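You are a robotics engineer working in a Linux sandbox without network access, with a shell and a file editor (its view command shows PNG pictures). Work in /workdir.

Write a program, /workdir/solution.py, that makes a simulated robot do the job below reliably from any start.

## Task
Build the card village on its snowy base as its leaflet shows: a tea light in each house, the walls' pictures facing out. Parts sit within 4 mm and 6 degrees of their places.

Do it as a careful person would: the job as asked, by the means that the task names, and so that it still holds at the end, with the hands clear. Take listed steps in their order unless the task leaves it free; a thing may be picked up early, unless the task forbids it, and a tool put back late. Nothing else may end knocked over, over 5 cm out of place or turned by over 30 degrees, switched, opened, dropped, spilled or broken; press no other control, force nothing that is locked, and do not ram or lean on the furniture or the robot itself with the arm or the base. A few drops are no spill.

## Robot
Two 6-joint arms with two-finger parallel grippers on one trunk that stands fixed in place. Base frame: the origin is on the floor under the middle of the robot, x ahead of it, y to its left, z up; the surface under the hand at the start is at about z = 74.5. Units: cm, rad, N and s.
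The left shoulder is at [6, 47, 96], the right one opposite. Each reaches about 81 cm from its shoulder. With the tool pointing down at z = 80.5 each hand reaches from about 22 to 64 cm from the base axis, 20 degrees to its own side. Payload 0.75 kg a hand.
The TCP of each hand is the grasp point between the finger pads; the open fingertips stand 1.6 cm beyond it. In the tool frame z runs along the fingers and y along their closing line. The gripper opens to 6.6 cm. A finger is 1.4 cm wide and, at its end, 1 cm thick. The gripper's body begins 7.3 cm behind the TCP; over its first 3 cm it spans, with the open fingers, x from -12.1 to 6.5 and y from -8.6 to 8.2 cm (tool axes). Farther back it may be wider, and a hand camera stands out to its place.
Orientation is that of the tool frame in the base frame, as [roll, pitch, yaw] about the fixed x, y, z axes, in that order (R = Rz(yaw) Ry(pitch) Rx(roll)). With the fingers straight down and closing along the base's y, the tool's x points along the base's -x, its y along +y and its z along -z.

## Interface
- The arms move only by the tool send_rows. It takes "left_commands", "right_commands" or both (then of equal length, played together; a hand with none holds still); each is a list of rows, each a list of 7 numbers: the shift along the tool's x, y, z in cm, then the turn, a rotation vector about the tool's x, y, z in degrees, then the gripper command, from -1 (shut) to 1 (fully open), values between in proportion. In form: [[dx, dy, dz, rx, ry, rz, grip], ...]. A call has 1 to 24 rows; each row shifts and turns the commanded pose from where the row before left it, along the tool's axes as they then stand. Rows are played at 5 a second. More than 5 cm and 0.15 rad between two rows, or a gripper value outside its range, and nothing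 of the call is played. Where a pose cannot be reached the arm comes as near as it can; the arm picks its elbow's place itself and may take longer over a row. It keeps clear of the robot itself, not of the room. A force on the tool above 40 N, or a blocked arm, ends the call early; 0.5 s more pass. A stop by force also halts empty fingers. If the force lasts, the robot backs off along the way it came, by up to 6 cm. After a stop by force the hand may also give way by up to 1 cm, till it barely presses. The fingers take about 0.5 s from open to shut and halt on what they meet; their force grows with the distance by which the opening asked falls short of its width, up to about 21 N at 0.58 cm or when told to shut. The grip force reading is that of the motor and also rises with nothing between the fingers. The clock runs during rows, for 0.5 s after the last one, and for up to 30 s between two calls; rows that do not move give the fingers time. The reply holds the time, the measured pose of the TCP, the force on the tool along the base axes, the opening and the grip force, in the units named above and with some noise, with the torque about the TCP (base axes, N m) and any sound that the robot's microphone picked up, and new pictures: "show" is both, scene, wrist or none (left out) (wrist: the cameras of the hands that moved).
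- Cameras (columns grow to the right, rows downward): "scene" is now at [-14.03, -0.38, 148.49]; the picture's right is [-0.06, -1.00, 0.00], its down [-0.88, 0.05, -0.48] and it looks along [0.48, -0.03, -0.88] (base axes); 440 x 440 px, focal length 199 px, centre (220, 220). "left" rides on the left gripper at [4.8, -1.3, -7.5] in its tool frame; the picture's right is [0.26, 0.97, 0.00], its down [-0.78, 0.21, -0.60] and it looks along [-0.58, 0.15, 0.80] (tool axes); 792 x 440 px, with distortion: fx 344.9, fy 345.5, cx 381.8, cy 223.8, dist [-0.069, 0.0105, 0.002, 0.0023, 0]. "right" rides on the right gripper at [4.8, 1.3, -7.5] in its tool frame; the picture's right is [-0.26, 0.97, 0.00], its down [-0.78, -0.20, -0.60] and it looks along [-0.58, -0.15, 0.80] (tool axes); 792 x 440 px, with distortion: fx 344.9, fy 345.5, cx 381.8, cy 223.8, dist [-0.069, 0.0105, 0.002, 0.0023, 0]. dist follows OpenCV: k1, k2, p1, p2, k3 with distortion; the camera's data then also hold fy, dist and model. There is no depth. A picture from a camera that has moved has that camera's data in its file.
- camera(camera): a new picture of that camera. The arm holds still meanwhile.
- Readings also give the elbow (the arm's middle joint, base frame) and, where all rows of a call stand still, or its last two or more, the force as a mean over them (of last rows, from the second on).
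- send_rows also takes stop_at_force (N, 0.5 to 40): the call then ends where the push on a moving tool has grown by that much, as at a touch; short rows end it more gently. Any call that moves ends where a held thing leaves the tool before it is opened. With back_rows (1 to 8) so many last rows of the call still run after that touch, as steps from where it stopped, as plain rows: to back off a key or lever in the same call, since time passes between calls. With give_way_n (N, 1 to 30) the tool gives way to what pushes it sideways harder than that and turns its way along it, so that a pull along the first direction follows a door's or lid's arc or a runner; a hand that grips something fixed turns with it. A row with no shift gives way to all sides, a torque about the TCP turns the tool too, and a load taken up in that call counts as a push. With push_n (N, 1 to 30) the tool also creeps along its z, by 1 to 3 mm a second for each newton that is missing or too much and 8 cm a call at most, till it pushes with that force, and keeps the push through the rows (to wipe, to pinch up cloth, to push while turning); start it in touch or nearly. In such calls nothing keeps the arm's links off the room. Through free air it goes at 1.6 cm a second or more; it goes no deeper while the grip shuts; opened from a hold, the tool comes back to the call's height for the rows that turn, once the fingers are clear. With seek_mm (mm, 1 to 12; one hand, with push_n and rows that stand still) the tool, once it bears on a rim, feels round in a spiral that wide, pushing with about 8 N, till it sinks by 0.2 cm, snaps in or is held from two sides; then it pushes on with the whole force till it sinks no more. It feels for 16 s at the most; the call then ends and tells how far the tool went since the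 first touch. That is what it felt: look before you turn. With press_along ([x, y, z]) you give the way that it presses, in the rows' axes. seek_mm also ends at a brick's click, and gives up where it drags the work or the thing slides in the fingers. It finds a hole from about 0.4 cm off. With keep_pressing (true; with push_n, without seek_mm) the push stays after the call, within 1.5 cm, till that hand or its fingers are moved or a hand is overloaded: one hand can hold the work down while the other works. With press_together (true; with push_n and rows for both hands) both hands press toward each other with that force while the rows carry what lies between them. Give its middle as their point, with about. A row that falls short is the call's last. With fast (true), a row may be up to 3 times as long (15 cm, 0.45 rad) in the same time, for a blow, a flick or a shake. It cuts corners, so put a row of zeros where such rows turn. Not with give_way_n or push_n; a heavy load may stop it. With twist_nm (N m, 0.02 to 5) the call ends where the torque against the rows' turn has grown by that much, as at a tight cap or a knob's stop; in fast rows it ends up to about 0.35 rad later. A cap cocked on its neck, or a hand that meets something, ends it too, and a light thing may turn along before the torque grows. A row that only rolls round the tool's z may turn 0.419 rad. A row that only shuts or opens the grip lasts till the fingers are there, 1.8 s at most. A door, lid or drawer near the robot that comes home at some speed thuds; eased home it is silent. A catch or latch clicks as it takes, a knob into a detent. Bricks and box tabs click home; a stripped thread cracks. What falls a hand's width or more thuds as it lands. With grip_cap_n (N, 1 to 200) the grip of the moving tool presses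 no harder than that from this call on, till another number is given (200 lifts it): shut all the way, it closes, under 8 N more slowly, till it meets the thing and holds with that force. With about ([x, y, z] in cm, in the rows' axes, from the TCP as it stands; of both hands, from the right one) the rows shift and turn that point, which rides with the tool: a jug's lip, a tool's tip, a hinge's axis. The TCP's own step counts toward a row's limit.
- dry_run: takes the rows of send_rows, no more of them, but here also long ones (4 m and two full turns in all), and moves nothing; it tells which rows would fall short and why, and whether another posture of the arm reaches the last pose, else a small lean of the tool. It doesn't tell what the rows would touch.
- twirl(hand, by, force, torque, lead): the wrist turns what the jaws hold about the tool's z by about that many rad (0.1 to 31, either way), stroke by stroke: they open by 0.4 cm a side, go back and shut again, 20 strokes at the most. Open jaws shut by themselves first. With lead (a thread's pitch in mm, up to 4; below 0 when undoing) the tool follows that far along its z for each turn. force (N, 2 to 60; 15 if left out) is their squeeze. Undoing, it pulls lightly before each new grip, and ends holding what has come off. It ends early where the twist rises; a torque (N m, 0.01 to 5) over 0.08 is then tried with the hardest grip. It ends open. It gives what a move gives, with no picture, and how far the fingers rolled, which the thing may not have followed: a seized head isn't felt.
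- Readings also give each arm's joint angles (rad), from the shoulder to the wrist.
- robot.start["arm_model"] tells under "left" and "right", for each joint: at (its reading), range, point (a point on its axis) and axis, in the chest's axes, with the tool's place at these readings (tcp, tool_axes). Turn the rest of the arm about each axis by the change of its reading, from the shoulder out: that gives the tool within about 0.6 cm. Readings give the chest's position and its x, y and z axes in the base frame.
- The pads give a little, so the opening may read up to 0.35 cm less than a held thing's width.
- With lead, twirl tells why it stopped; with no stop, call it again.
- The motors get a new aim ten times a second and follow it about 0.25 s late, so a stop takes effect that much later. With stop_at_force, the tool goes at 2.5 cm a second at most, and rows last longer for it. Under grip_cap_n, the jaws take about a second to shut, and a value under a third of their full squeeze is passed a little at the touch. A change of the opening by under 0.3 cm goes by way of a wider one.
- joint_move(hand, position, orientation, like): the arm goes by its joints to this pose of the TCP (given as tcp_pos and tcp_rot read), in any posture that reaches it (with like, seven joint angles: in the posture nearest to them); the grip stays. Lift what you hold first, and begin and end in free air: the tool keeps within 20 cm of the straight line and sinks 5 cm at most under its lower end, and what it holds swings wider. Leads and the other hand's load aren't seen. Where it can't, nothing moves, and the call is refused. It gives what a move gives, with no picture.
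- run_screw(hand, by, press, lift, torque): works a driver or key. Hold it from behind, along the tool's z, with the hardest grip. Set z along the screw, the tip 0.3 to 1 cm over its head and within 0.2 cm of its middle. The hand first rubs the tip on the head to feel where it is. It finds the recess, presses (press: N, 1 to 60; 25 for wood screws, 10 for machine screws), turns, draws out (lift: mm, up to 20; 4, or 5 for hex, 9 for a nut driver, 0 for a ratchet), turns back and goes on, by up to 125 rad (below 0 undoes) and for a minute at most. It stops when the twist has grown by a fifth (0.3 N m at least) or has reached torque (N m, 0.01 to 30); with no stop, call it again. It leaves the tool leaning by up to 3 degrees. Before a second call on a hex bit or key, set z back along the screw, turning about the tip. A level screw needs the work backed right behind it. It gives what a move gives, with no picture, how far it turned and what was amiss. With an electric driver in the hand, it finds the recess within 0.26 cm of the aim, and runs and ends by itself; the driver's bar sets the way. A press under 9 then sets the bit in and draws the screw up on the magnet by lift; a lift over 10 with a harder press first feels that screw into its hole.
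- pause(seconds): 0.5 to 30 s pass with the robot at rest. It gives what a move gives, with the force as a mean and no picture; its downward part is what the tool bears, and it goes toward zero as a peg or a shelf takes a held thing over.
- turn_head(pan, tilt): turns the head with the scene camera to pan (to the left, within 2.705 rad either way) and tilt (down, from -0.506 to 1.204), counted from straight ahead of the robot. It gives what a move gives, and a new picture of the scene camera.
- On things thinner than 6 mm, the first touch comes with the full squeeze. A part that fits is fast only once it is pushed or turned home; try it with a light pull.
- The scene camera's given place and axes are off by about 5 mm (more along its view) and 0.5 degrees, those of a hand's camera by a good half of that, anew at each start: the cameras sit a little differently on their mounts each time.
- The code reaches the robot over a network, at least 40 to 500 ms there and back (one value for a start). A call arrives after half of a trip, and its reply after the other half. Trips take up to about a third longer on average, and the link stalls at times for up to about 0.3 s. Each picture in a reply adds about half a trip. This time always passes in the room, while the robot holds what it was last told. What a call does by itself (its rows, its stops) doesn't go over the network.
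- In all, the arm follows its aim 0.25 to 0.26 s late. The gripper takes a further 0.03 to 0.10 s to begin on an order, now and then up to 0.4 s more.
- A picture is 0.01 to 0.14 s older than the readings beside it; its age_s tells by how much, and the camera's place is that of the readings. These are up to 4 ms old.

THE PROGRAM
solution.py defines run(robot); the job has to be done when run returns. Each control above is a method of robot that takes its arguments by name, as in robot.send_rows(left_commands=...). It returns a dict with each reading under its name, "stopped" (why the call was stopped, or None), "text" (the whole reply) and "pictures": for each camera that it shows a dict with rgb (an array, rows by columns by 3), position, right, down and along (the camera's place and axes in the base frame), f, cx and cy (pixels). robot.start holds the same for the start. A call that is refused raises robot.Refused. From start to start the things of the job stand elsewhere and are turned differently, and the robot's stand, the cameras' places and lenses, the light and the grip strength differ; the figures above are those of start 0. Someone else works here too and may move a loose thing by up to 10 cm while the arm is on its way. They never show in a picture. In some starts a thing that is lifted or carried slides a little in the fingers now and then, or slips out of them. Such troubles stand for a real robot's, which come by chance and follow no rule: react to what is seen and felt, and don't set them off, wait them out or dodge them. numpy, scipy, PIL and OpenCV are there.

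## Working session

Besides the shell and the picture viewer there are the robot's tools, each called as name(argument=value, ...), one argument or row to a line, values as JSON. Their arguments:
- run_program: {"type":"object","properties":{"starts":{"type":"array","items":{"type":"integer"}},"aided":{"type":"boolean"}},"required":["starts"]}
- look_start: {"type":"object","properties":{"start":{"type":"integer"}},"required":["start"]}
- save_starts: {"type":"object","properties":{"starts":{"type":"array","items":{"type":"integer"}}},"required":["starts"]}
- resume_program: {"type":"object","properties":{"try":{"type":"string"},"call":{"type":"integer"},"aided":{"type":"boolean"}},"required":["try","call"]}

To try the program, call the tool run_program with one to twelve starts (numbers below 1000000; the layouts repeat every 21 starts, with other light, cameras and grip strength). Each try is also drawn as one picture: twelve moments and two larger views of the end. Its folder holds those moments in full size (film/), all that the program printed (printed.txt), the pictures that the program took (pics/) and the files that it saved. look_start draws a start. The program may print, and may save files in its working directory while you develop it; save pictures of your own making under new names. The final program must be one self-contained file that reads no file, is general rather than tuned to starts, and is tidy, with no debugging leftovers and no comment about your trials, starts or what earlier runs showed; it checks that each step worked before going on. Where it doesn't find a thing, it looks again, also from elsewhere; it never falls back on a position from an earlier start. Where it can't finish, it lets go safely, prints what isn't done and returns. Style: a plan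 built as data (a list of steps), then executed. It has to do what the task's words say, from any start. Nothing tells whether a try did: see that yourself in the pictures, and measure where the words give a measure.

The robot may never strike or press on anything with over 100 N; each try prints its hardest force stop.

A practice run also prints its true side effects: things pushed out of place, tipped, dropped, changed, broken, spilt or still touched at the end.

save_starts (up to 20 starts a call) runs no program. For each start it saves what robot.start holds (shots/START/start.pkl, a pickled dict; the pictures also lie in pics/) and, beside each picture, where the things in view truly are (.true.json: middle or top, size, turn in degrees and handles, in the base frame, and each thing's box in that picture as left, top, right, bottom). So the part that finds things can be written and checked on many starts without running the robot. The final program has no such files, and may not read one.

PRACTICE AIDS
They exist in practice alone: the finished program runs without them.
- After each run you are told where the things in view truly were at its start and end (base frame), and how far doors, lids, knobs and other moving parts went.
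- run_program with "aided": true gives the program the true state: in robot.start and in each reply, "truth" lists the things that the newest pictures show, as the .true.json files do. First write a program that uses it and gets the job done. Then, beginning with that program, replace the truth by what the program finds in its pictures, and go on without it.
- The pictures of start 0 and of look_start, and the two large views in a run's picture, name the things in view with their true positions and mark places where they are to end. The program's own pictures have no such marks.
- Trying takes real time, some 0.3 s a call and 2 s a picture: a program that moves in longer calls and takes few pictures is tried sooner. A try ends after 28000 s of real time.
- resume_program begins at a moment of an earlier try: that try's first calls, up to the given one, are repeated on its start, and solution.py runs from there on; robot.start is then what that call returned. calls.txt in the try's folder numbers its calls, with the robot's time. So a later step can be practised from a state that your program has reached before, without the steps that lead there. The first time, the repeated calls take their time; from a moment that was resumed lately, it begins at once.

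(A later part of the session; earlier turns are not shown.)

```bash
cd /workdir; cat src/e_arm.py src/f_bench.py
```

```text
# ---------------------------------------------------------------- one arm

class Trouble(Exception):
    """A step did not go as it should."""


class NoWay(Trouble):
    """A hand cannot get somewhere."""


def read_pose(reply, side):
    T = shift(*reply[side + "_tcp_pos"])
    T[:3, :3] = Rotation.from_euler("xyz", reply[side + "_tcp_rot"]).as_matrix()
    return T


class Arm:
    """An arm with soft joints, whose readings are corrected by what its camera sees."""

    # Likely sizes of the errors: joint zeros, the shoulder's place, the camera's seat.
    DOUBT = np.r_[np.array([1.2, 1, 1.5, 3, 3, 3]) * DEG, 1.2, 1.2, 0.4, spread(0.35, 0.35)]

    def __init__(self, robot, side):
        self.robot, self.side = robot, side
        self.errors, self.sightings, self.trim = np.zeros(15), [], np.eye(4)
        self.lead = np.array([[5, -4, -7, 3, 2, 4], [-6, -32, -20, -4, -8, -7]]) / 1000    # aim less reading, each way
        self.hand, self.forearm = Body(side + " hand", np.eye(4)), Body(side + " forearm", np.eye(4), forearm_shape())
        self.grip, self.held, self.hold = OPEN, None, None
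        self.read(robot.start)
        self.aim = self.q

    def read(self, reply):
        self.reply = reply
        self.q = joints_for(self.side, read_pose(reply, self.side))
        if np.isnan(self.q).any():
            self.q = np.delete(reply[self.side + "_joint angles"], 2)
        self.opening = reply[self.side + "_gripper_width"]
        self.refresh()

    def refresh(self):
        self.hand.pose, self.forearm.pose = self.tool(self.q), self.frames(self.q)[3]
        self.hand.shape = hand_shape(self.side, round(self.opening, 1))
        if self.held:
            self.held.pose = self.hand.pose @ self.hold

    def frames(self, q):
        return self.trim @ shift(*self.errors[6:9]) @ np.array(chain(self.side, q + self.errors[:6]))

    def tool(self, q):
        return self.frames(q)[-1]

    @property
    def mounting(self):
        return mount(self.side) @ step(self.errors[9:])

    def postures(self, poses):
        """The readings that put the tool at poses, and how far (rad) each stays from the end of the arm's range."""
        q = joints_for(self.side, inverse(self.trim @ shift(*self.errors[6:9])) @ poses) - self.errors[:6]
        ends = 6 * (np.ptp(LIMITS, axis=1) / 2 - abs(q - LIMITS.mean(1))).min(-1)
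        return q, np.nan_to_num(np.minimum.reduce([q[..., 2] - UPPER_BEND, q[..., 4], ends]))

    def posture(self, pose, spare=0.3):
        q, ease = self.postures(pose)
        return q if ease > spare else None

    def calibrate(self):
        """Finds the errors that best explain where the camera was seen to be at each reading."""
        def misfit(e):
            rows = [between(shift(*e[6:9]) @ forward(self.side, q + e[:6]) @ mount(self.side) @ step(e[9:]), seen)
                    / spread(0.06, 0.12) for q, seen in self.sightings]
            return np.concatenate(rows + [e / self.DOUBT])
        self.errors = least_squares(misfit, self.errors, loss="soft_l1", f_scale=2, x_scale=self.DOUBT, ftol=1e-4).x
        self.refresh()

    def anchor(self):
        """Makes the commanded pose a known one."""
        position, orientation = (list(self.reply[f"{self.side}_tcp_{name}"]) for name in ("pos", "rot"))
        self.aim = self.q
        self.read(self.robot.joint_move(hand=self.side, position=position, orientation=orientation))

    def row(self, twist):
        return [*map(float, twist / spread(1, 1)), float(np.clip(2 * self.grip / OPEN - 1, -1, 1))]

    def play(self, aims, **options):
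        """Sends the joints through these aims."""
        rows, last = [], self.aim
        for aim in aims:
            distance, angle = apart(forward(self.side, last), forward(self.side, aim))
            stops = [forward(self.side, q) for q in np.linspace(last, aim, 2 + int(max(distance / 4.5, angle / 7.5)))]
            rows += [self.row(twist) for twist in map(between, stops, stops[1:])]
            last = aim
        for first in range(0, len(rows), 24):
            reply = self.robot.send_rows(**{self.side + "_commands": rows[first:first + 24]}, **options)
            self.read(reply)
            if reply["stopped"] or "out of reach" in reply["text"]:
                self.anchor()
                raise Trouble(f"the {self.side} arm was stopped: {reply['stopped'] or 'out of reach'}")
        self.aim = last

    def jaws(self, opening):
        self.grip = opening
        self.play([self.aim] * 3)

    def relax(self):
        """Aims about where the joints are, so that the hand pushes on nothing."""
        behind = np.clip(self.aim - self.q, self.lead[1], self.lead[0])
        behind[1] = self.lead[:, 1].mean()
        self.play(np.linspace(self.aim, self.q + behind, 4)[1:])

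    @property
    def strain(self):
        """How far (cm) the tool is held back from its aim by more than the joints' friction."""
        behind = self.aim - self.q
        return np.linalg.norm(jacobian(self.side, self.q)[:3] @ (behind - np.clip(behind, self.lead[1], self.lead[0])))

    def follow(self, path):
        """Goes through these readings, aiming past them by as much as the joints trail."""
        path = np.array(path)
        ways = np.tanh(np.diff(path, axis=0, prepend=[self.q]) / 0.001)
        lead, aims = np.clip(self.aim - self.q, self.lead[1], self.lead[0]), []
        for q, way in zip(path, ways):
            lead = lead + abs(way) * (np.where(way > 0, *self.lead) - lead)
            aims.append(q + lead)
        self.play(aims)

    def line(self, pose, pace=0.5):
        """Moves the tool straight to a pose, by about pace cm a row."""
        distance, angle = apart(self.hand.pose, pose)
        count = int(max(distance, angle / 5) / pace) + 1
        path = [self.posture(blend(self.hand.pose, pose, (i + 1) / count), 0.1) for i in range(count)]
        if any(q is None for q in path) or abs(np.diff([self.q] + path, axis=0)).max() > 0.5:
            raise NoWay(f"the {self.side} arm cannot go straight there")
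        self.follow(path)

    def levers(self, offset):
        """How a frame at an offset from the tool moves, in its own axes, for each joint's turn."""
        return adjoint(inverse(offset)) @ jacobian(self.side, self.q + self.errors[:6])

    def settle(self, goal, offset, tolerance, height=0.0, tries=10):
        """Nudges the joints till a frame at an offset from the tool is at its goal; returns the error left, in tolerances.

        With a height, the frame stays that far above the goal, on the arc along which the shoulder alone would lower it."""
        weigh, grain = np.diag(1 / spread(*tolerance)), np.array([1.5, 1, 1, 0.6, 0.6, 1.2]) * DEG
        if height:
            arc = self.levers(offset)[:, 1] / self.levers(offset)[2, 1]
            goal = goal @ step(height * arc)
            weigh[:2, 2] = -weigh[:2, :2] @ arc[:2]
        for left in range(tries, -1, -1):
            error = weigh @ between(self.hand.pose @ offset, goal)
            if abs(error).max() < 1 or self.strain > 1.2 or not left:
                return abs(error).max()
            J = weigh @ self.levers(offset)
            change = 0.85 * np.linalg.solve(J.T @ J + np.diag(grain ** -2.0), J.T @ error)
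            way = np.sign(change) * (abs(change) * np.linalg.norm(J, axis=0) > 0.35)
            slack = way * np.where(way > 0, *self.lead) - 0.1 * np.ptp(self.lead, axis=0)
            before, further = self.q, np.maximum(way * (self.aim - self.q), slack)
            self.play(np.linspace(self.aim, np.where(way, self.q + change + way * further, self.aim), 4)[1:])
            for row, sign in enumerate((1, -1)):
                moved = (way == sign) & (sign * (self.q - before) > 0.002)
                self.lead[row, moved] += 0.3 * np.clip(self.aim - self.q - self.lead[row], -0.01, 0.01)[moved]

    def sink(self, depth, upright=True):
        """Lowers the load with the wrist left still: straight down, or by the shoulder alone."""
        levers, change = self.levers(self.hold)[:3, :3], np.zeros(6)
        change[:3] = np.linalg.solve(levers, -depth * Z) if upright else -depth * Y / levers[2, 1]
        start, moving = self.q + np.where(change > 0, *self.lead), abs(change) > 0.003
        self.play([np.where(moving, start + part * change, self.aim) for part in np.linspace(0, 1, 3 + int(depth / 0.25))])

    def wriggle(self):
        """Shakes the wrist and the heading loose while the shoulder keeps pressing."""
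        middle = np.where(np.arange(6) == 1, self.aim, self.q + self.lead.mean(0) / 2 + (self.aim - self.q) / 2)
        swing = (np.ptp(self.lead, axis=0) / 2 + (0.001, 0, 0, 0.006, 0.006, 0.014)) * (1, 0, 1, 1, 1, 1)
        phases = np.outer(np.arange(12), (1, 0, 1, 1, 1, 1.5)) * np.pi / 3 + (0, 0, 0.5 * np.pi, 0, 0.5 * np.pi, 0)
        self.play([*(middle + swing * np.sin(phases)), middle])


# ---------------------------------------------------------------- the bench: seeing and moving among the things

LEDGE = 18.8, 84.0      # front edge and top of the robot's own platform
ROBOT = np.vstack([box(LEDGE[:1], range(-60, 61), LEDGE[1:])]
                  + [shoulder(side) + box(range(-9, 10, 3), range(-9, 10, 3), range(-12, 7, 3)) for side in SIGN])


def headroom(points, floor):
    """How far points stay from a floor and from the robot's platform."""
    return min(points[:, 2].min() - floor, (points[:, ::2] - LEDGE).max(1).min())


def strides(a, b):
    """Postures on the straight way from one to another, so close that no part of the arm moves far between them."""
    return np.linspace(a, b, int(abs(b - a) @ (50, 50, 45, 15, 25, 10) / 2.5) + 2)[1:]


class Bench:
    """Keeps track of the things on the table and moves the hands among them."""

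    def __init__(self, robot):
        self.robot = robot
        self.arms = [Arm(robot, side) for side in SIGN]
        self.lenses = dict(robot.start["pictures"])
        self.balance = dict.fromkeys(self.lenses, np.ones(3))
        self.dice = np.random.default_rng(0)
        self.base = self.rack = None
        self.floor = TABLE + 12       # till the things are found, the hands stay above them all
        self.parts, self.clutter = [], np.zeros((0, 3))

    def other(self, arm):
        return self.arms[1 - self.arms.index(arm)]

    def holder(self, part):
        return next((arm for arm in self.arms if arm.held is part), None)

    @property
    def things(self):
        return [thing for thing in (self.base, self.rack) if thing] + self.parts

    # ---- room to move

    def obstacles(self, *ignored):
        ignored += tuple(arm.held for arm in self.arms)
        return np.vstack([ROBOT, self.clutter] + [apply(b.pose, b.shape.dots) for b in self.things if b not in ignored])

    def gauge(self, arm, ghosts=()):
        """A function that tells how much room an arm has in a posture, with its load."""
        other = self.other(arm)
        points = self.obstacles()
        neighbour = np.vstack([apply(b.pose, b.shape.dots) for b in (other.hand, other.forearm, other.held, *ghosts) if b])

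        def room(q):
            frames = arm.frames(q)
            moving = [(arm.hand.shape, frames[-1]), (arm.forearm.shape, frames[3])]
            if arm.held:
                moving.append((arm.held.shape, frames[-1] @ arm.hold))
            corners = np.vstack([apply(pose, shape.corners) for shape, pose in moving])
            gaps = [min(shape.gap(pose, points), shape.gap(pose, neighbour) - 1.5) for shape, pose in moving]
            return min(*gaps, headroom(corners, self.floor))
        return room

    def detour(self, arm, q, size):
        """A posture near another, mostly above it and toward the shoulder; None if the one drawn is out of reach."""
        pose = arm.tool(q)
        home = unit((shoulder(arm.side) - pose[:3, 3]) * (1, 1, 0))
        move = size * (self.dice.uniform(0.2, 1) * Z + self.dice.uniform(-0.1, 0.7) * home + self.dice.normal(0, 0.15, 3))
        via = arm.posture(shift(*move) @ pose, 0.2)
        return via if via is not None and abs(via - q).max() < 2 else None

    def clear_way(self, arm, goal):
        """The postures between which an arm can go straight, to get to a goal. Ways are grown from both ends till they meet."""
        room = self.gauge(arm)
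        ends = [(arm.tool(q), room(q)) for q in (arm.q, goal)]

        def clear(a, b, care):
            for q in np.roll(strides(a, b)[::-1], 3, axis=0):
                wanted = min(gap - 0.3 + 0.2 * care ** 2 * np.dot(apart(arm.tool(q), end), (1, 0.1)) for end, gap in ends)
                if room(q) < min(wanted, 2.2 * care):
                    return False
            return True
        if clear(arm.q, goal, 1):
            return [arm.q, goal]
        trees = [[arm.q]], [[goal]]
        for attempt in range(300):
            own, others, care = trees[attempt % 2], trees[1 - attempt % 2], 1 - attempt / 600
            way = own[self.dice.integers(len(own)) * (attempt % 6 > 3)]
            via = self.detour(arm, way[-1], self.dice.uniform(5, min(8 + attempt / 3, 20)))
            if via is not None and clear(way[-1], via, care):
                own.append(way + [via])
                for other in others[:1] + others[1:][-3:]:
                    if clear(via, other[-1], care):
                        return (own[-1] + other[::-1])[::-1 if attempt % 2 else 1]
        raise NoWay(f"no clear way for the {arm.side} hand")

    def travel(self, arm, goal):
        """Takes an arm to a posture, starting and stopping gently."""
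        arm.trim = np.eye(4)
        arm.refresh()
        way = self.clear_way(arm, goal)
        stops = np.vstack([arm.q] + list(map(strides, way, way[1:])))
        times = (1 - np.cos(np.linspace(0, np.pi, int(len(stops) * 0.7) + 4)[1:])) / 2 * (len(stops) - 1)
        arm.follow(np.transpose([np.interp(times, range(len(stops)), column) for column in stops.T]))

    def park(self, arm):
        goal = arm.posture(shift(27, 33 * SIGN[arm.side], 104) @ turn(Z, -25 * SIGN[arm.side]) @ DOWN)
        if abs(goal - arm.q).max() > 0.15:
            self.travel(arm, goal)
        if not arm.held and arm.grip < OPEN:
            arm.jaws(OPEN)

    # ---- seeing

    def imagine(self, arm, q):
        """The view that an arm's camera has in a posture."""
        hand = Body(arm.hand.name, arm.tool(q), arm.hand.shape)
        others = [Body(b.name, b.pose, b.shape) for b in (self.other(arm).hand, self.other(arm).forearm)]
        return View(self.lenses[arm.side], hand, arm.mounting, self.balance[arm.side], [hand] + others)

    def shoot(self, *arms):
        """New pictures from hands that stand still."""
        reply = self.robot.send_rows(show="wrist", **{arm.side + "_commands": [arm.row(np.zeros(6))] for arm in arms})
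        self.lenses.update(reply["pictures"])
        for arm in self.arms:
            arm.read(reply)
        return [self.imagine(arm, arm.q) for arm in arms]

    def viewpoints(self, arm, target, distances, elevations, count, ghosts=()):
        """Postures, well clear of everything, from which an arm's camera looks at a point."""
        draws = self.dice.uniform(*np.transpose([(0, 360), elevations, (0, 360), distances]), (4000, 4))
        cameras = np.tile(shift(*target), (len(draws), 1, 1))
        cameras[:, :3, :3] = Rotation.from_euler("ZYZ", draws[:, :3] + (0, 90, 0), degrees=True).as_matrix()
        cameras[:, :3, 3] -= cameras[:, :3, 2] * draws[:, 3:]
        q, ease = arm.postures(cameras @ turn(X, -16) @ inverse(arm.mounting))
        room = self.gauge(arm, ghosts)
        easy = q[(ease > 0.45) & (abs(q[:, 3]) < 1.7) & (abs(q[:, 5]) < 2.6)][:8 * count]
        return list(itertools.islice((posture for posture in easy if room(posture) > 2.4), count))

    def whiten(self, view, name):
        """Sets a camera's colour balance by the snow on the base."""
        spots = self.base.shape.patches
        points = apply(self.base.pose, spots[(spots[:, 6:9] == WHITE).all(1), :3])
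        pixels = view.pixels(points)
        seen = view.shows(pixels) & ~view.hidden(points, np.vstack([apply(b.pose, b.shape.triangles) for b in view.arms + self.parts]))
        if seen.sum() >= 5:
            self.balance[name] = view.balance * WHITE / np.percentile(view.colours(pixels[seen][None])[0], 65, axis=0)

    def calibrate(self, arm, wanted=6):
        """Looks at the base from several sides, to learn where the arm truly is at its readings."""
        known = np.diag(Arm.DOUBT ** -2.0)
        for _ in range(2 * wanted):
            if len(arm.sightings) >= wanted:
                return
            first = not arm.sightings
            places = self.viewpoints(arm, self.base.pose[:3, 3] + (2, 3 * SIGN[arm.side], 0),
                                     (30, 36) if first else (22, 34), (55, 85) if first else (35, 85), 40)
            gains = []
            for q in places:
                J = np.c_[jacobian(arm.side, q), np.r_[arm.tool(q)[:3, :3].T, np.zeros((3, 3))], adjoint(arm.mounting)]
                gains.append(J.T @ (J / spread(0.06, 0.12)[:, None] ** 2))
            best = int(np.argmax([np.linalg.slogdet(known + gain)[1] for gain in gains]))
            self.travel(arm, places[best])
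            view, = self.shoot(arm)
            guess = view.body.pose
            across, down = slide(view, self.things, self.parts, 64 if len(arm.sightings) < 2 else 24) / view.focal
            view.body.pose = view.pose @ spin([down, -across, 0]) @ inverse(view.mounting)
            ties = [Tie(view.body, guess, (1.5, 6))] + [self.tie(thing, 0.5) for thing in self.things if thing is not self.base]
            sets, _ = fit([view], self.things, self.things, ties, (16, 10, 6, 4, 2.5, 1.5))
            good, total = support(sets, self.base)
            self.note("calibrate", arm.side, good, total, apart(guess, view.body.pose), sets=sets)
            if good > max(150, 0.5 * total):
                self.whiten(view, arm.side)
                known = known + gains[best]
                arm.sightings.append((arm.q, view.pose))
                arm.calibrate()
        raise Trouble(f"the {arm.side} camera does not find the base")

    def tie(self, thing, doubt):
        """What is known of where a thing stands before a picture is taken."""
        place = getattr(thing, "place", None)
        if place and place.board:
            return Tie(thing, place.offset, (0.08, 0.03, 0.05, 1.5, 0.3, 0.3), place.board)
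        level = TABLE if place else TABLE + BOARD
        return Tie(thing, shift(*thing.pose[:2, 3], level) @ turn(Z, yaw(thing.pose)),
                   (doubt, doubt, 0.02, 0.05, 0.05, doubt * (12 if place else 3)))

    def note(self, *words, sets=None):
        pass

    def look(self, *arms, loose=(), reaches=(8, 5, 3, 1.5)):
        """Takes pictures and corrects the hands, their loads and the things by them."""
        views = self.shoot(*arms)
        hands = {arm: view.body for arm, view in zip(arms, views)}
        ties = [Tie(hand, hand.pose, (0.12, 0.2)) for hand in hands.values()]
        for thing in self.things:
            arm = self.holder(thing)
            if arm:
                ties.append(Tie(thing, arm.hold if arm in hands else thing.pose, (0.3, 0.1, 0.3, 1.5, 3, 1.5), hands.get(arm)))
            else:
                ties.append(self.tie(thing, 0.15))
            if thing in loose:
                ties[-1].sigma = np.maximum(ties[-1].sigma, spread(0.4, 3))
        sets, _ = fit(views, self.things, self.things, ties, reaches)
        for arm, hand in hands.items():
            arm.trim = hand.pose @ inverse(arm.hand.pose) @ arm.trim
        for arm in self.arms:
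            if arm.held:
                arm.hold = inverse(arm.tool(arm.q)) @ arm.held.pose
            arm.refresh()
        for part in self.parts:
            if part.place and not part.place.board:
                part.place = on_table(part.pose)
        return sets

    def watch(self, arm, part, pose, ghosts=()):
        """Takes an arm to where its camera sees a part at a pose well, past the ghosts of the other hand."""
        places = []
        for distances in ((17, 26), (24, 34), (32, 44), (42, 60)):
            if len(places) < 25:
                places += self.viewpoints(arm, apply(pose, part.shape.corners.mean(0) * 0.6), distances, (15, 65), 35, ghosts)
        edges = part.shape.edges[::3]
        points, normals = apply(pose, edges[:, :3]), edges[:, 6:9] @ pose[:3, :3].T
        contrast = np.where(likeness(edges[:, 9:12], np.array(KRAFT)) > 0.3, 0.35, 1)
        marks = np.vstack([apply(b.pose, b.shape.edges[::16, :3]) for b in self.things if b is not part])
        marks = marks[np.linalg.norm(marks - pose[:3, 3], axis=1) < 16]
        triangles = np.vstack([apply(b.pose, b.shape.triangles) for b in self.parts + list(ghosts[:1]) if b is not part])

        def worth(q):
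            view = self.imagine(arm, q)
            blockers = np.vstack([triangles] + [apply(b.pose, b.shape.triangles) for b in view.arms[:1 if ghosts else 3]])
            seen, known = (view.shows(view.pixels(p), 15) & ~view.hidden(p, blockers) for p in (points, marks))
            rays = view.pose[:3, 3] - points
            facing = np.clip((unit(rays) * normals).sum(1), 0, 0.6) * contrast
            return (seen * facing / np.linalg.norm(rays, axis=1)).sum() * min(known.sum() + 5, 30) / (1 + 0.05 * abs(q - arm.q).sum())
        for q in sorted(places, key=worth, reverse=True)[:3]:
            with contextlib.suppress(NoWay):
                return self.travel(arm, q)
        raise Trouble(f"the {arm.side} hand has no place to watch from")
```

```bash
cd /workdir; cat src/g_route.py src/h_build.py
```

```text
# ---------------------------------------------------------------- grips, places and routes

Grip = collections.namedtuple("Grip", "pose width price")       # the tool in a part's frame
Visit = collections.namedtuple("Visit", "price place way")      # how a hand serves a place
Leg = collections.namedtuple("Leg", "arm grip pick put")
Move = collections.namedtuple("Move", "job part price")
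SPARE = 1.3         # how much wider than a part the fingers open
HOVER = 0.45        # how far above the mouth of its place a part is lined up
BACK = 5.0          # how far a hand stands back before it takes a part


@functools.lru_cache(None)
def grips(kind, colour):
    """The ways to hold a part, with the tool tilted about the line that the fingers close along."""
    found, eaves = [], EAVES.get(colour, 0)
    for tilt in range(-70, 71, 5):
        sine, tool = np.sin(tilt * DEG), turn(Y, -tilt)
        if kind == "light":
            choices = [(shift(0.5 * sine, 0, 0.6 + 0.7 * abs(sine)) @ tool @ shift(z=1.6), 3.8, 0),
                       (shift(0.4 * sine, 0, 1.95 + 0.7 * abs(sine)) @ tool @ shift(z=1.6), 0.9, 1.2)]
        elif kind == "roof":
            choices = [(turn(Z, side) @ shift(0.4 * sine, 0, tips + 0.3 * abs(sine)) @ tool @ shift(z=1.6), 1.7, 0)
                       for side, tips in ((0, 4.45), (90, 4.2))]
        else:
            spots = {"window": [(x, eaves - 0.4) for x in (-1.6, -0.8, 0, 1.5)], "short": [(0, 4.6)], "tall": [(0, 7.9)]}
            choices = [(shift(-np.sign(tilt) * x, 0, z) @ tool @ shift(z=back) @ turn(Z, flip), CARD, 0.1 * abs(x) + 0.5 * back)
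                       for x, z in spots.get(kind, [(0, eaves + 1.5), (1.5, eaves + 0.6)])
                       for back in (0, 0.7) for flip in ((0, 180) if colour else (0,))]
        found += [Grip(pose @ DOWN, width, price + (tilt / 70) ** 2) for pose, width, price in choices]
    return found


class Part(Body):
    """A piece of the village. Unless a hand holds it, it stands at a place."""

    def __init__(self, kind, colour, place):
        super().__init__(f"{colour} {kind}" if colour else kind, place.pose, part_shape(kind, colour))
        self.kind, self.colour, self.place, self.done = kind, colour, place, False

    @property
    def turns(self):
        """The turns about its upright that leave it looking the same."""
        return range(0, 360, 15 if self.kind == "light" else 360 if self.colour else 180)


class Place:
    """Where a part can stand, on a board or on the table, and the ways down to the mouth of that place."""

    def __init__(self, board, offset, slot=None, mouth=TAB, ways=None):
        self.board, self.offset, self.slot, self.mouth = board, offset, slot, mouth
        self.ways = ways or [[shift(z=max(mouth + 1.6, 2.6)), shift(z=mouth + HOVER)]]

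    @property
    def pose(self):
        return self.board.pose @ self.offset if self.board else self.offset

    def turned(self, degrees):
        T = turn(Z, degrees)
        return Place(self.board, self.offset @ T, self.slot, self.mouth, [[T.T @ stop @ T for stop in way] for way in self.ways])


def on_table(pose):
    return Place(None, shift(*pose[:2, 3], TABLE) @ turn(Z, yaw(pose)), mouth=0.3)


def rack_places(rack):
    """What stands in the rack at first, and where."""
    for y, (first, names) in RACK_ROWS.items():
        for index, name in enumerate(names.split(", ")):
            colour, _, kind = name.rpartition(" ")
            yield kind, colour or None, Place(rack, shift(first + RACK_PITCH * index, y, -TAB * (kind == "tall")), kind)


class Job:
    """One place of the leaflet that is to be filled."""

    def __init__(self, base, kind, house, side=0):
        self.kind, self.house, self.place, self.part = kind, house, village_place(base, kind, house, side), None

    def takes(self, part):
        return part.kind == self.kind and part.colour in (None, self.house) and not part.done


def village_place(base, kind, house, side=0):
    """Where the leaflet puts a part."""
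    plot, lawn, eaves = shift(*PLOTS[house]), shift(*LAWNS[house]), EAVES[house]
    if kind == "light":
        return Place(base, plot, mouth=0.4)
    if kind == "roof":
        return Place(base, plot @ shift(z=eaves - 0.49), mouth=0.4, ways=[[shift(z=4.5), shift(z=0.4 + HOVER)]])
    if kind == "short":
        return Place(base, lawn, kind)
    if kind == "tall":
        return Place(base, lawn @ turn(Z, 90), mouth=6.0)
    # A window wall fits closely between the other two, so it goes in slantwise and is squared up inside.
    slantwise = [[shift(z=eaves + 3) @ turn(Z, slant), shift(0, 1.2, 3) @ turn(Z, slant), shift(0, 1.2, 3),
                  shift(z=3), shift(z=TAB + HOVER)] for slant in (-40, 40)]
    return Place(base, plot @ turn(Z, side) @ shift(y=-WALL_OFFSET), kind, TAB, slantwise if kind == "window" else None)


class Router(Bench):
    """Works out with which hand and grip each part gets from where it is to where it belongs."""

    def visits(self, part, place, choices, points, only=None):
        """The best visit to a place for each arm and grip that can make one."""
        poses, best = np.array([grip.pose for grip in choices]), {}
        points = points[np.linalg.norm(points - place.pose[:3, 3] - 12 * Z, axis=1) < 30]
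        for arm, spot, way in itertools.product(self.arms, map(place.turned, part.turns), place.ways):
            tools = np.array([spot.pose @ poses, spot.pose @ poses @ shift(z=-BACK)] + [spot.pose @ stop @ poses for stop in way])
            q, ease = arm.postures(tools)
            ease, jump = ease.min(0), np.ptp(np.nan_to_num(q), axis=0).max(-1)
            for index in np.flatnonzero((ease > 0.26) & (jump < 1.6)):
                key, grip = (arm, index), choices[index]
                price = 4 * max(0.6 - ease[index], 0) ** 2
                if (only is not None and key not in only) or (key in best and best[key].price <= price):
                    continue
                gap = 9
                for stop, tool in enumerate(tools[:-1, index]):
                    hand = hand_shape(arm.side, grip.width + SPARE * (stop < 2))
                    gap = min(gap, hand.gap(tool, points), headroom(apply(tool, hand.corners), TABLE - 0.6))
                    if gap < 0.3:
                        break
                else:
                    price += 1.5 * max(1.3 - gap, 0) ** 2
                    if key not in best or price < best[key].price:
                        best[key] = Visit(price, spot, way)
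        return best

    def stations(self, part, points):
        """Free places where a part can be set down, to be taken up anew."""
        if part.kind in ("light", "roof"):
            spots = [on_table(self.base.pose @ shift(x, y) @ turn(Z, slant))
                     for x in (-22, -10, 0, 10, 22) for y in (-12, 0, 12) for slant in ((0, 45) if part.kind == "roof" else (0,))]
            return [spot for spot in spots if spot.pose[0, 3] > LEDGE[0] + 7 and part.shape.gap(spot.pose, points) > 0.9]
        slots = [place for _, _, place in rack_places(self.rack)]
        slots += [village_place(self.base, kind, house, side) for house in PLOTS for kind, side in WALL_SIDES + (("short", 0),)]
        others = self.obstacles(part, self.base, self.rack)
        return [slot.turned(flip) for slot in slots for flip in ((0, 180) if part.colour else (0,))
                if 0 <= TAB_WIDTH[slot.slot] - TAB_WIDTH[part.kind] < 1.3
                and part.shape.gap(slot.pose, others) > (-0.02 if slot.slot == part.kind else 0.35)
                and all(apart(slot.pose, other.pose)[0] > 1 for other in self.parts if other is not part)]

    def routes(self, part, goal):
        """The price and the legs of the cheapest route with one leg, then with up to two, then three."""
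        points, choices = self.obstacles(part), grips(part.kind, part.colour)

        def leg(picks, puts):
            prices = {key: 1 + choices[key[1]].price + picks[key].price + puts[key].price for key in picks if key in puts}
            if not prices:
                return np.inf, []
            key = min(prices, key=prices.get)
            return prices[key], [Leg(key[0], choices[key[1]], picks[key], puts[key])]

        def cheapest(*routes):
            return min(((sum(price for price, _ in legs), [leg for _, one in legs for leg in one]) for legs in routes),
                       key=lambda route: route[0])

        if part.place:
            first = self.visits(part, part.place, choices, points)
        else:
            arm = self.holder(part)
            first = {(arm, len(choices)): Visit(0, None, None)}
            choices = choices + [Grip(inverse(arm.hold), round(arm.opening, 1), 0)]
        last = self.visits(part, goal, choices, points)
        stations = self.stations(part, points) if first and last else []
        best = leg(first, last)
        yield best
        stops = [self.visits(part, station, choices, points, {*first, *last}) for station in stations]
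        starts, ends = [leg(first, stop) for stop in stops], [leg(stop, last) for stop in stops]
        best = cheapest([best], *zip(starts, ends))
        yield best
        stops = [self.visits(part, station, choices, points) for station in stations]
        yield cheapest([best], *((starts[i], leg(stops[i], stops[j]), ends[j])
                                 for i, j in itertools.permutations(range(len(stops)), 2) if starts[i][1] and ends[j][1]))

    def route(self, part, goal):
        """The price and the legs of a good route; the price is infinite if there is none."""
        for count, (price, legs) in enumerate(self.routes(part, goal)):
            if price < count + 2.3:
                break
        return price, legs

    @contextlib.contextmanager
    def supposing(self, part, place):
        """Lets a part stand at a place for a while, in thought."""
        before = part.place, part.pose, part.done
        part.place, part.pose, part.done = place, place.pose, True
        yield
        part.place, part.pose, part.done = before

    def schedule(self, steps, patience):
        """An order for the leaflet's steps in which each part has a route: a list of moves, or None."""
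        if not steps:
            return []
        prices = {(job, part): self.route(part, job.place)[0] for job in steps[0] for part in self.parts if job.takes(part)}

        def with_twin(choice):
            rest = [min(price, 12) for (job, part), price in prices.items()
                    if job.takes(choice[1]) and job is not choice[0] and part is not choice[1]]
            return prices[choice] + 0.9 * sum(rest)
        for job, part in sorted((choice for choice in prices if prices[choice] < np.inf), key=with_twin):
            rest = [other for other in steps[0] if other is not job]
            with self.supposing(part, job.place):
                moves = self.schedule([rest] * bool(rest) + steps[1:], patience)
            if moves is not None:
                return [Move(job, part, prices[job, part])] + moves
            if not rest or next(patience, None) is None:
                break
        return None


# ---------------------------------------------------------------- taking and placing parts

AIM = {"light": (0.07, 0.07, 0.35, 1.5, 1.5, 6), "roof": (0.15, 0.12, 0.4, 2, 2, 1.5), "tall": (0.12, 0.12, 0.35, 1.2, 1.2, 2)}
AIM_CARD = (0.15, 0.08, 0.35, 1.2, 1.2, 1.2)


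def sighted(sets, *bodies):
    good, total = np.sum([support(sets, body) for body in bodies], axis=0)
    return good >= max(12, 0.25 * total)


class Builder(Router):
    """Takes parts up, sets them down and checks each step in its pictures."""

    def riders(self, board):
        return [board] + [part for part in self.parts if part.place and part.place.board is board]

    def go(self, arm, pose):
        arm.trim = np.eye(4)
        q = arm.posture(pose, 0.15)
        if q is None:
            raise NoWay(f"the {arm.side} hand does not reach there")
        self.travel(arm, q)

    def grasp(self, part, arm, grip, place):
        """Shuts a hand on a part."""
        self.park(self.other(arm))
        part.place, part.pose = place, place.pose
        arm.jaws(grip.width + SPARE)
        self.go(arm, part.pose @ grip.pose @ shift(z=-BACK))
        sets = self.look(arm)
        self.note("before", part.name, support(sets, part), sets=sets)
        if not sighted(sets, part) and not (place.board and sighted(sets, *self.riders(place.board))):
            raise Trouble(f"the {part.name} is not where it was")
        arm.line(part.pose @ grip.pose)
        if arm.settle(part.pose @ grip.pose, np.eye(4), (0.2, 0.1, 0.25, 0.8, 2, 0.8)) > 3:
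            raise Trouble(f"the fingers do not get round the {part.name}")
        arm.jaws(0)
        self.note("shut", arm.opening, between(part.pose @ grip.pose, arm.hand.pose) / spread(1, 1))
        if abs(arm.opening - grip.width + 0.07) > 0.12 + 0.15 * grip.width:
            raise Trouble(f"the fingers missed the {part.name}")

    def take(self, part, leg):
        arm = leg.arm
        self.grasp(part, arm, leg.grip, leg.pick.place)
        arm.held, arm.hold, part.place, part.done = part, inverse(leg.grip.pose), None, False
        arm.line(shift(z=leg.pick.way[0][2, 3]) @ arm.hand.pose)

    def let_go(self, arm, width):
        arm.relax()
        arm.jaws(width + SPARE)
        arm.held = None
        arm.line(arm.hand.pose @ shift(z=-BACK))

    def sway(self, part, place):
        """The shift of a fir's slit by the lean of the half that stands in the base."""
        for half in self.riders(self.base)[1:]:
            if (part.kind, half.kind) == ("tall", "short") and apart(half.pose, place.pose)[0] < 1:
                return shift(*(apply(half.pose, 6 * Z) - apply(place.pose, 6 * Z)))
        return np.eye(4)

    def check_load(self, arm, *eyes):
        """Sees how a part lies in the fingers."""
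        sets = self.look(arm, *eyes)
        self.note("load", [support([s], arm.held) for s in sets], arm.opening, sets=sets)
        if not sighted(sets, arm.held):
            raise Trouble(f"the {arm.held.name} has slid in the fingers")

    def insert(self, arm, eye, place):
        """Lines a held part up with the mouth of its place and lowers it home, in several tries if need be."""
        part, bias = arm.held, np.zeros(2)

        def off():
            return between(place.pose, part.pose)[:3]
        for _ in range(8):
            left = arm.settle(self.sway(part, place) @ place.pose @ shift(*bias, place.mouth + 0.1), arm.hold,
                              AIM.get(part.kind, AIM_CARD), HOVER - 0.1)
            self.note("settled", left, between(place.pose, part.pose) / spread(1, 1))
            arm.sink(off()[2] - place.mouth + 0.35, upright=False)
            self.note("plunged", between(place.pose, part.pose) / spread(1, 1), arm.strain)
            if off()[2] < place.mouth - 0.15 or (abs(off()[:2]) < AIM.get(part.kind, AIM_CARD)[:2] * np.array(2.2)).all():
                if off()[2] > 1.5:
                    arm.line(place.pose @ shift(z=0.4) @ inverse(arm.hold))
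                    self.note("slid", between(place.pose, part.pose) / spread(1, 1), arm.strain)
                arm.sink(np.clip(off()[2] + 0.1, 0.1, 1))
                self.note("sunk", between(place.pose, part.pose) / spread(1, 1), arm.strain)
                if off()[2] > 0.15:
                    arm.wriggle()
                    self.note("wriggled", between(place.pose, part.pose) / spread(1, 1), arm.strain)
                self.check_load(arm, eye)
                self.note("in", between(place.pose, part.pose) / spread(1, 1))
                if off()[2] < (0.3 if place.slot else 0.2):
                    return
            bias = np.clip(bias - 0.2 * off()[:2], -0.15, 0.15)
            arm.line(place.pose @ shift(z=place.mouth + HOVER + 0.2) @ inverse(arm.hold))
            self.check_load(arm, eye)
        raise Trouble(f"the {part.name} does not go in")

    def put(self, part, leg):
        arm, eye, place, way = leg.arm, self.other(leg.arm), leg.put.place, leg.put.way

        def tool(stop):
            return place.pose @ stop @ inverse(arm.hold)
        self.park(eye)
        self.go(arm, tool(way[0]))
        stops = [tool(stop) for stop in way[::-1]] + [tool(np.eye(4)), tool(np.eye(4)) @ shift(z=-BACK)]
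        self.watch(eye, part, place.pose @ way[-1], [Body("", stop, arm.hand.shape) for stop in stops])
        self.check_load(arm, eye)
        self.note("hover", between(place.pose @ way[0], part.pose) / spread(1, 1), "hold", between(inverse(leg.grip.pose), arm.hold) / spread(1, 1))
        if len(way) > 2:
            arm.settle(place.pose @ way[0], arm.hold, (0.15, 0.15, 0.5, 2, 2, 3))
        for stop in way[1:]:
            arm.line(tool(stop))
            self.note("way", between(place.pose @ stop, part.pose) / spread(1, 1), arm.strain)
        if len(way) > 2:
            self.check_load(arm, eye)
        self.insert(arm, eye, place)
        part.place = place
        self.let_go(arm, leg.grip.width)
        sets = self.look(arm, eye, loose=[part])
        self.note("placed", support(sets, part), between(place.pose, part.pose) / spread(1, 1), sets=sets)

    def tow(self, goal):
        """Draws the rack a little way over the table, by a card near its middle."""
        change = goal @ inverse(self.rack.pose)
        cards = [part for part in self.parts if part.place.board is self.rack]
        for part in sorted(cards, key=lambda card: abs(card.place.offset[0, 3]))[:4]:
            choices = grips(part.kind, part.colour)
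            way = [[inverse(part.pose) @ change @ part.pose]]
            visits = self.visits(part, Place(self.rack, part.place.offset, ways=way), choices, self.obstacles(part))
            if visits:
                arm, index = min(visits, key=lambda key: visits[key].price + choices[key[1]].price)
                self.grasp(part, arm, choices[index], part.place)
                start = arm.hand.pose
                arm.line(change @ start, 0.3)
                moved = arm.hand.pose @ inverse(start) @ part.pose
                self.rack.pose = shift(*moved[:2, 3], TABLE + BOARD) @ turn(Z, yaw(moved)) @ inverse(part.place.offset)
                self.let_go(arm, CARD)
                for card in cards:
                    card.pose = card.place.pose
                sets = self.look(arm, loose=[self.rack], reaches=(16, 8, 5, 3, 1.5))
                self.note("towed", between(goal, self.rack.pose) / spread(1, 1), sets=sets)
                return
        raise Trouble("no hand can draw the rack")

    def deliver(self, part, goal):
        price, legs = self.route(part, goal)
        if not legs:
            raise NoWay(f"no hand can take the {part.name} to its place")
        for leg in legs:
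            self.note("LEG", part.name, leg.arm.side, between(DOWN, leg.grip.pose) / spread(1, 1), price)
            self.take(part, leg)
            self.put(part, leg)
        part.done = True
```

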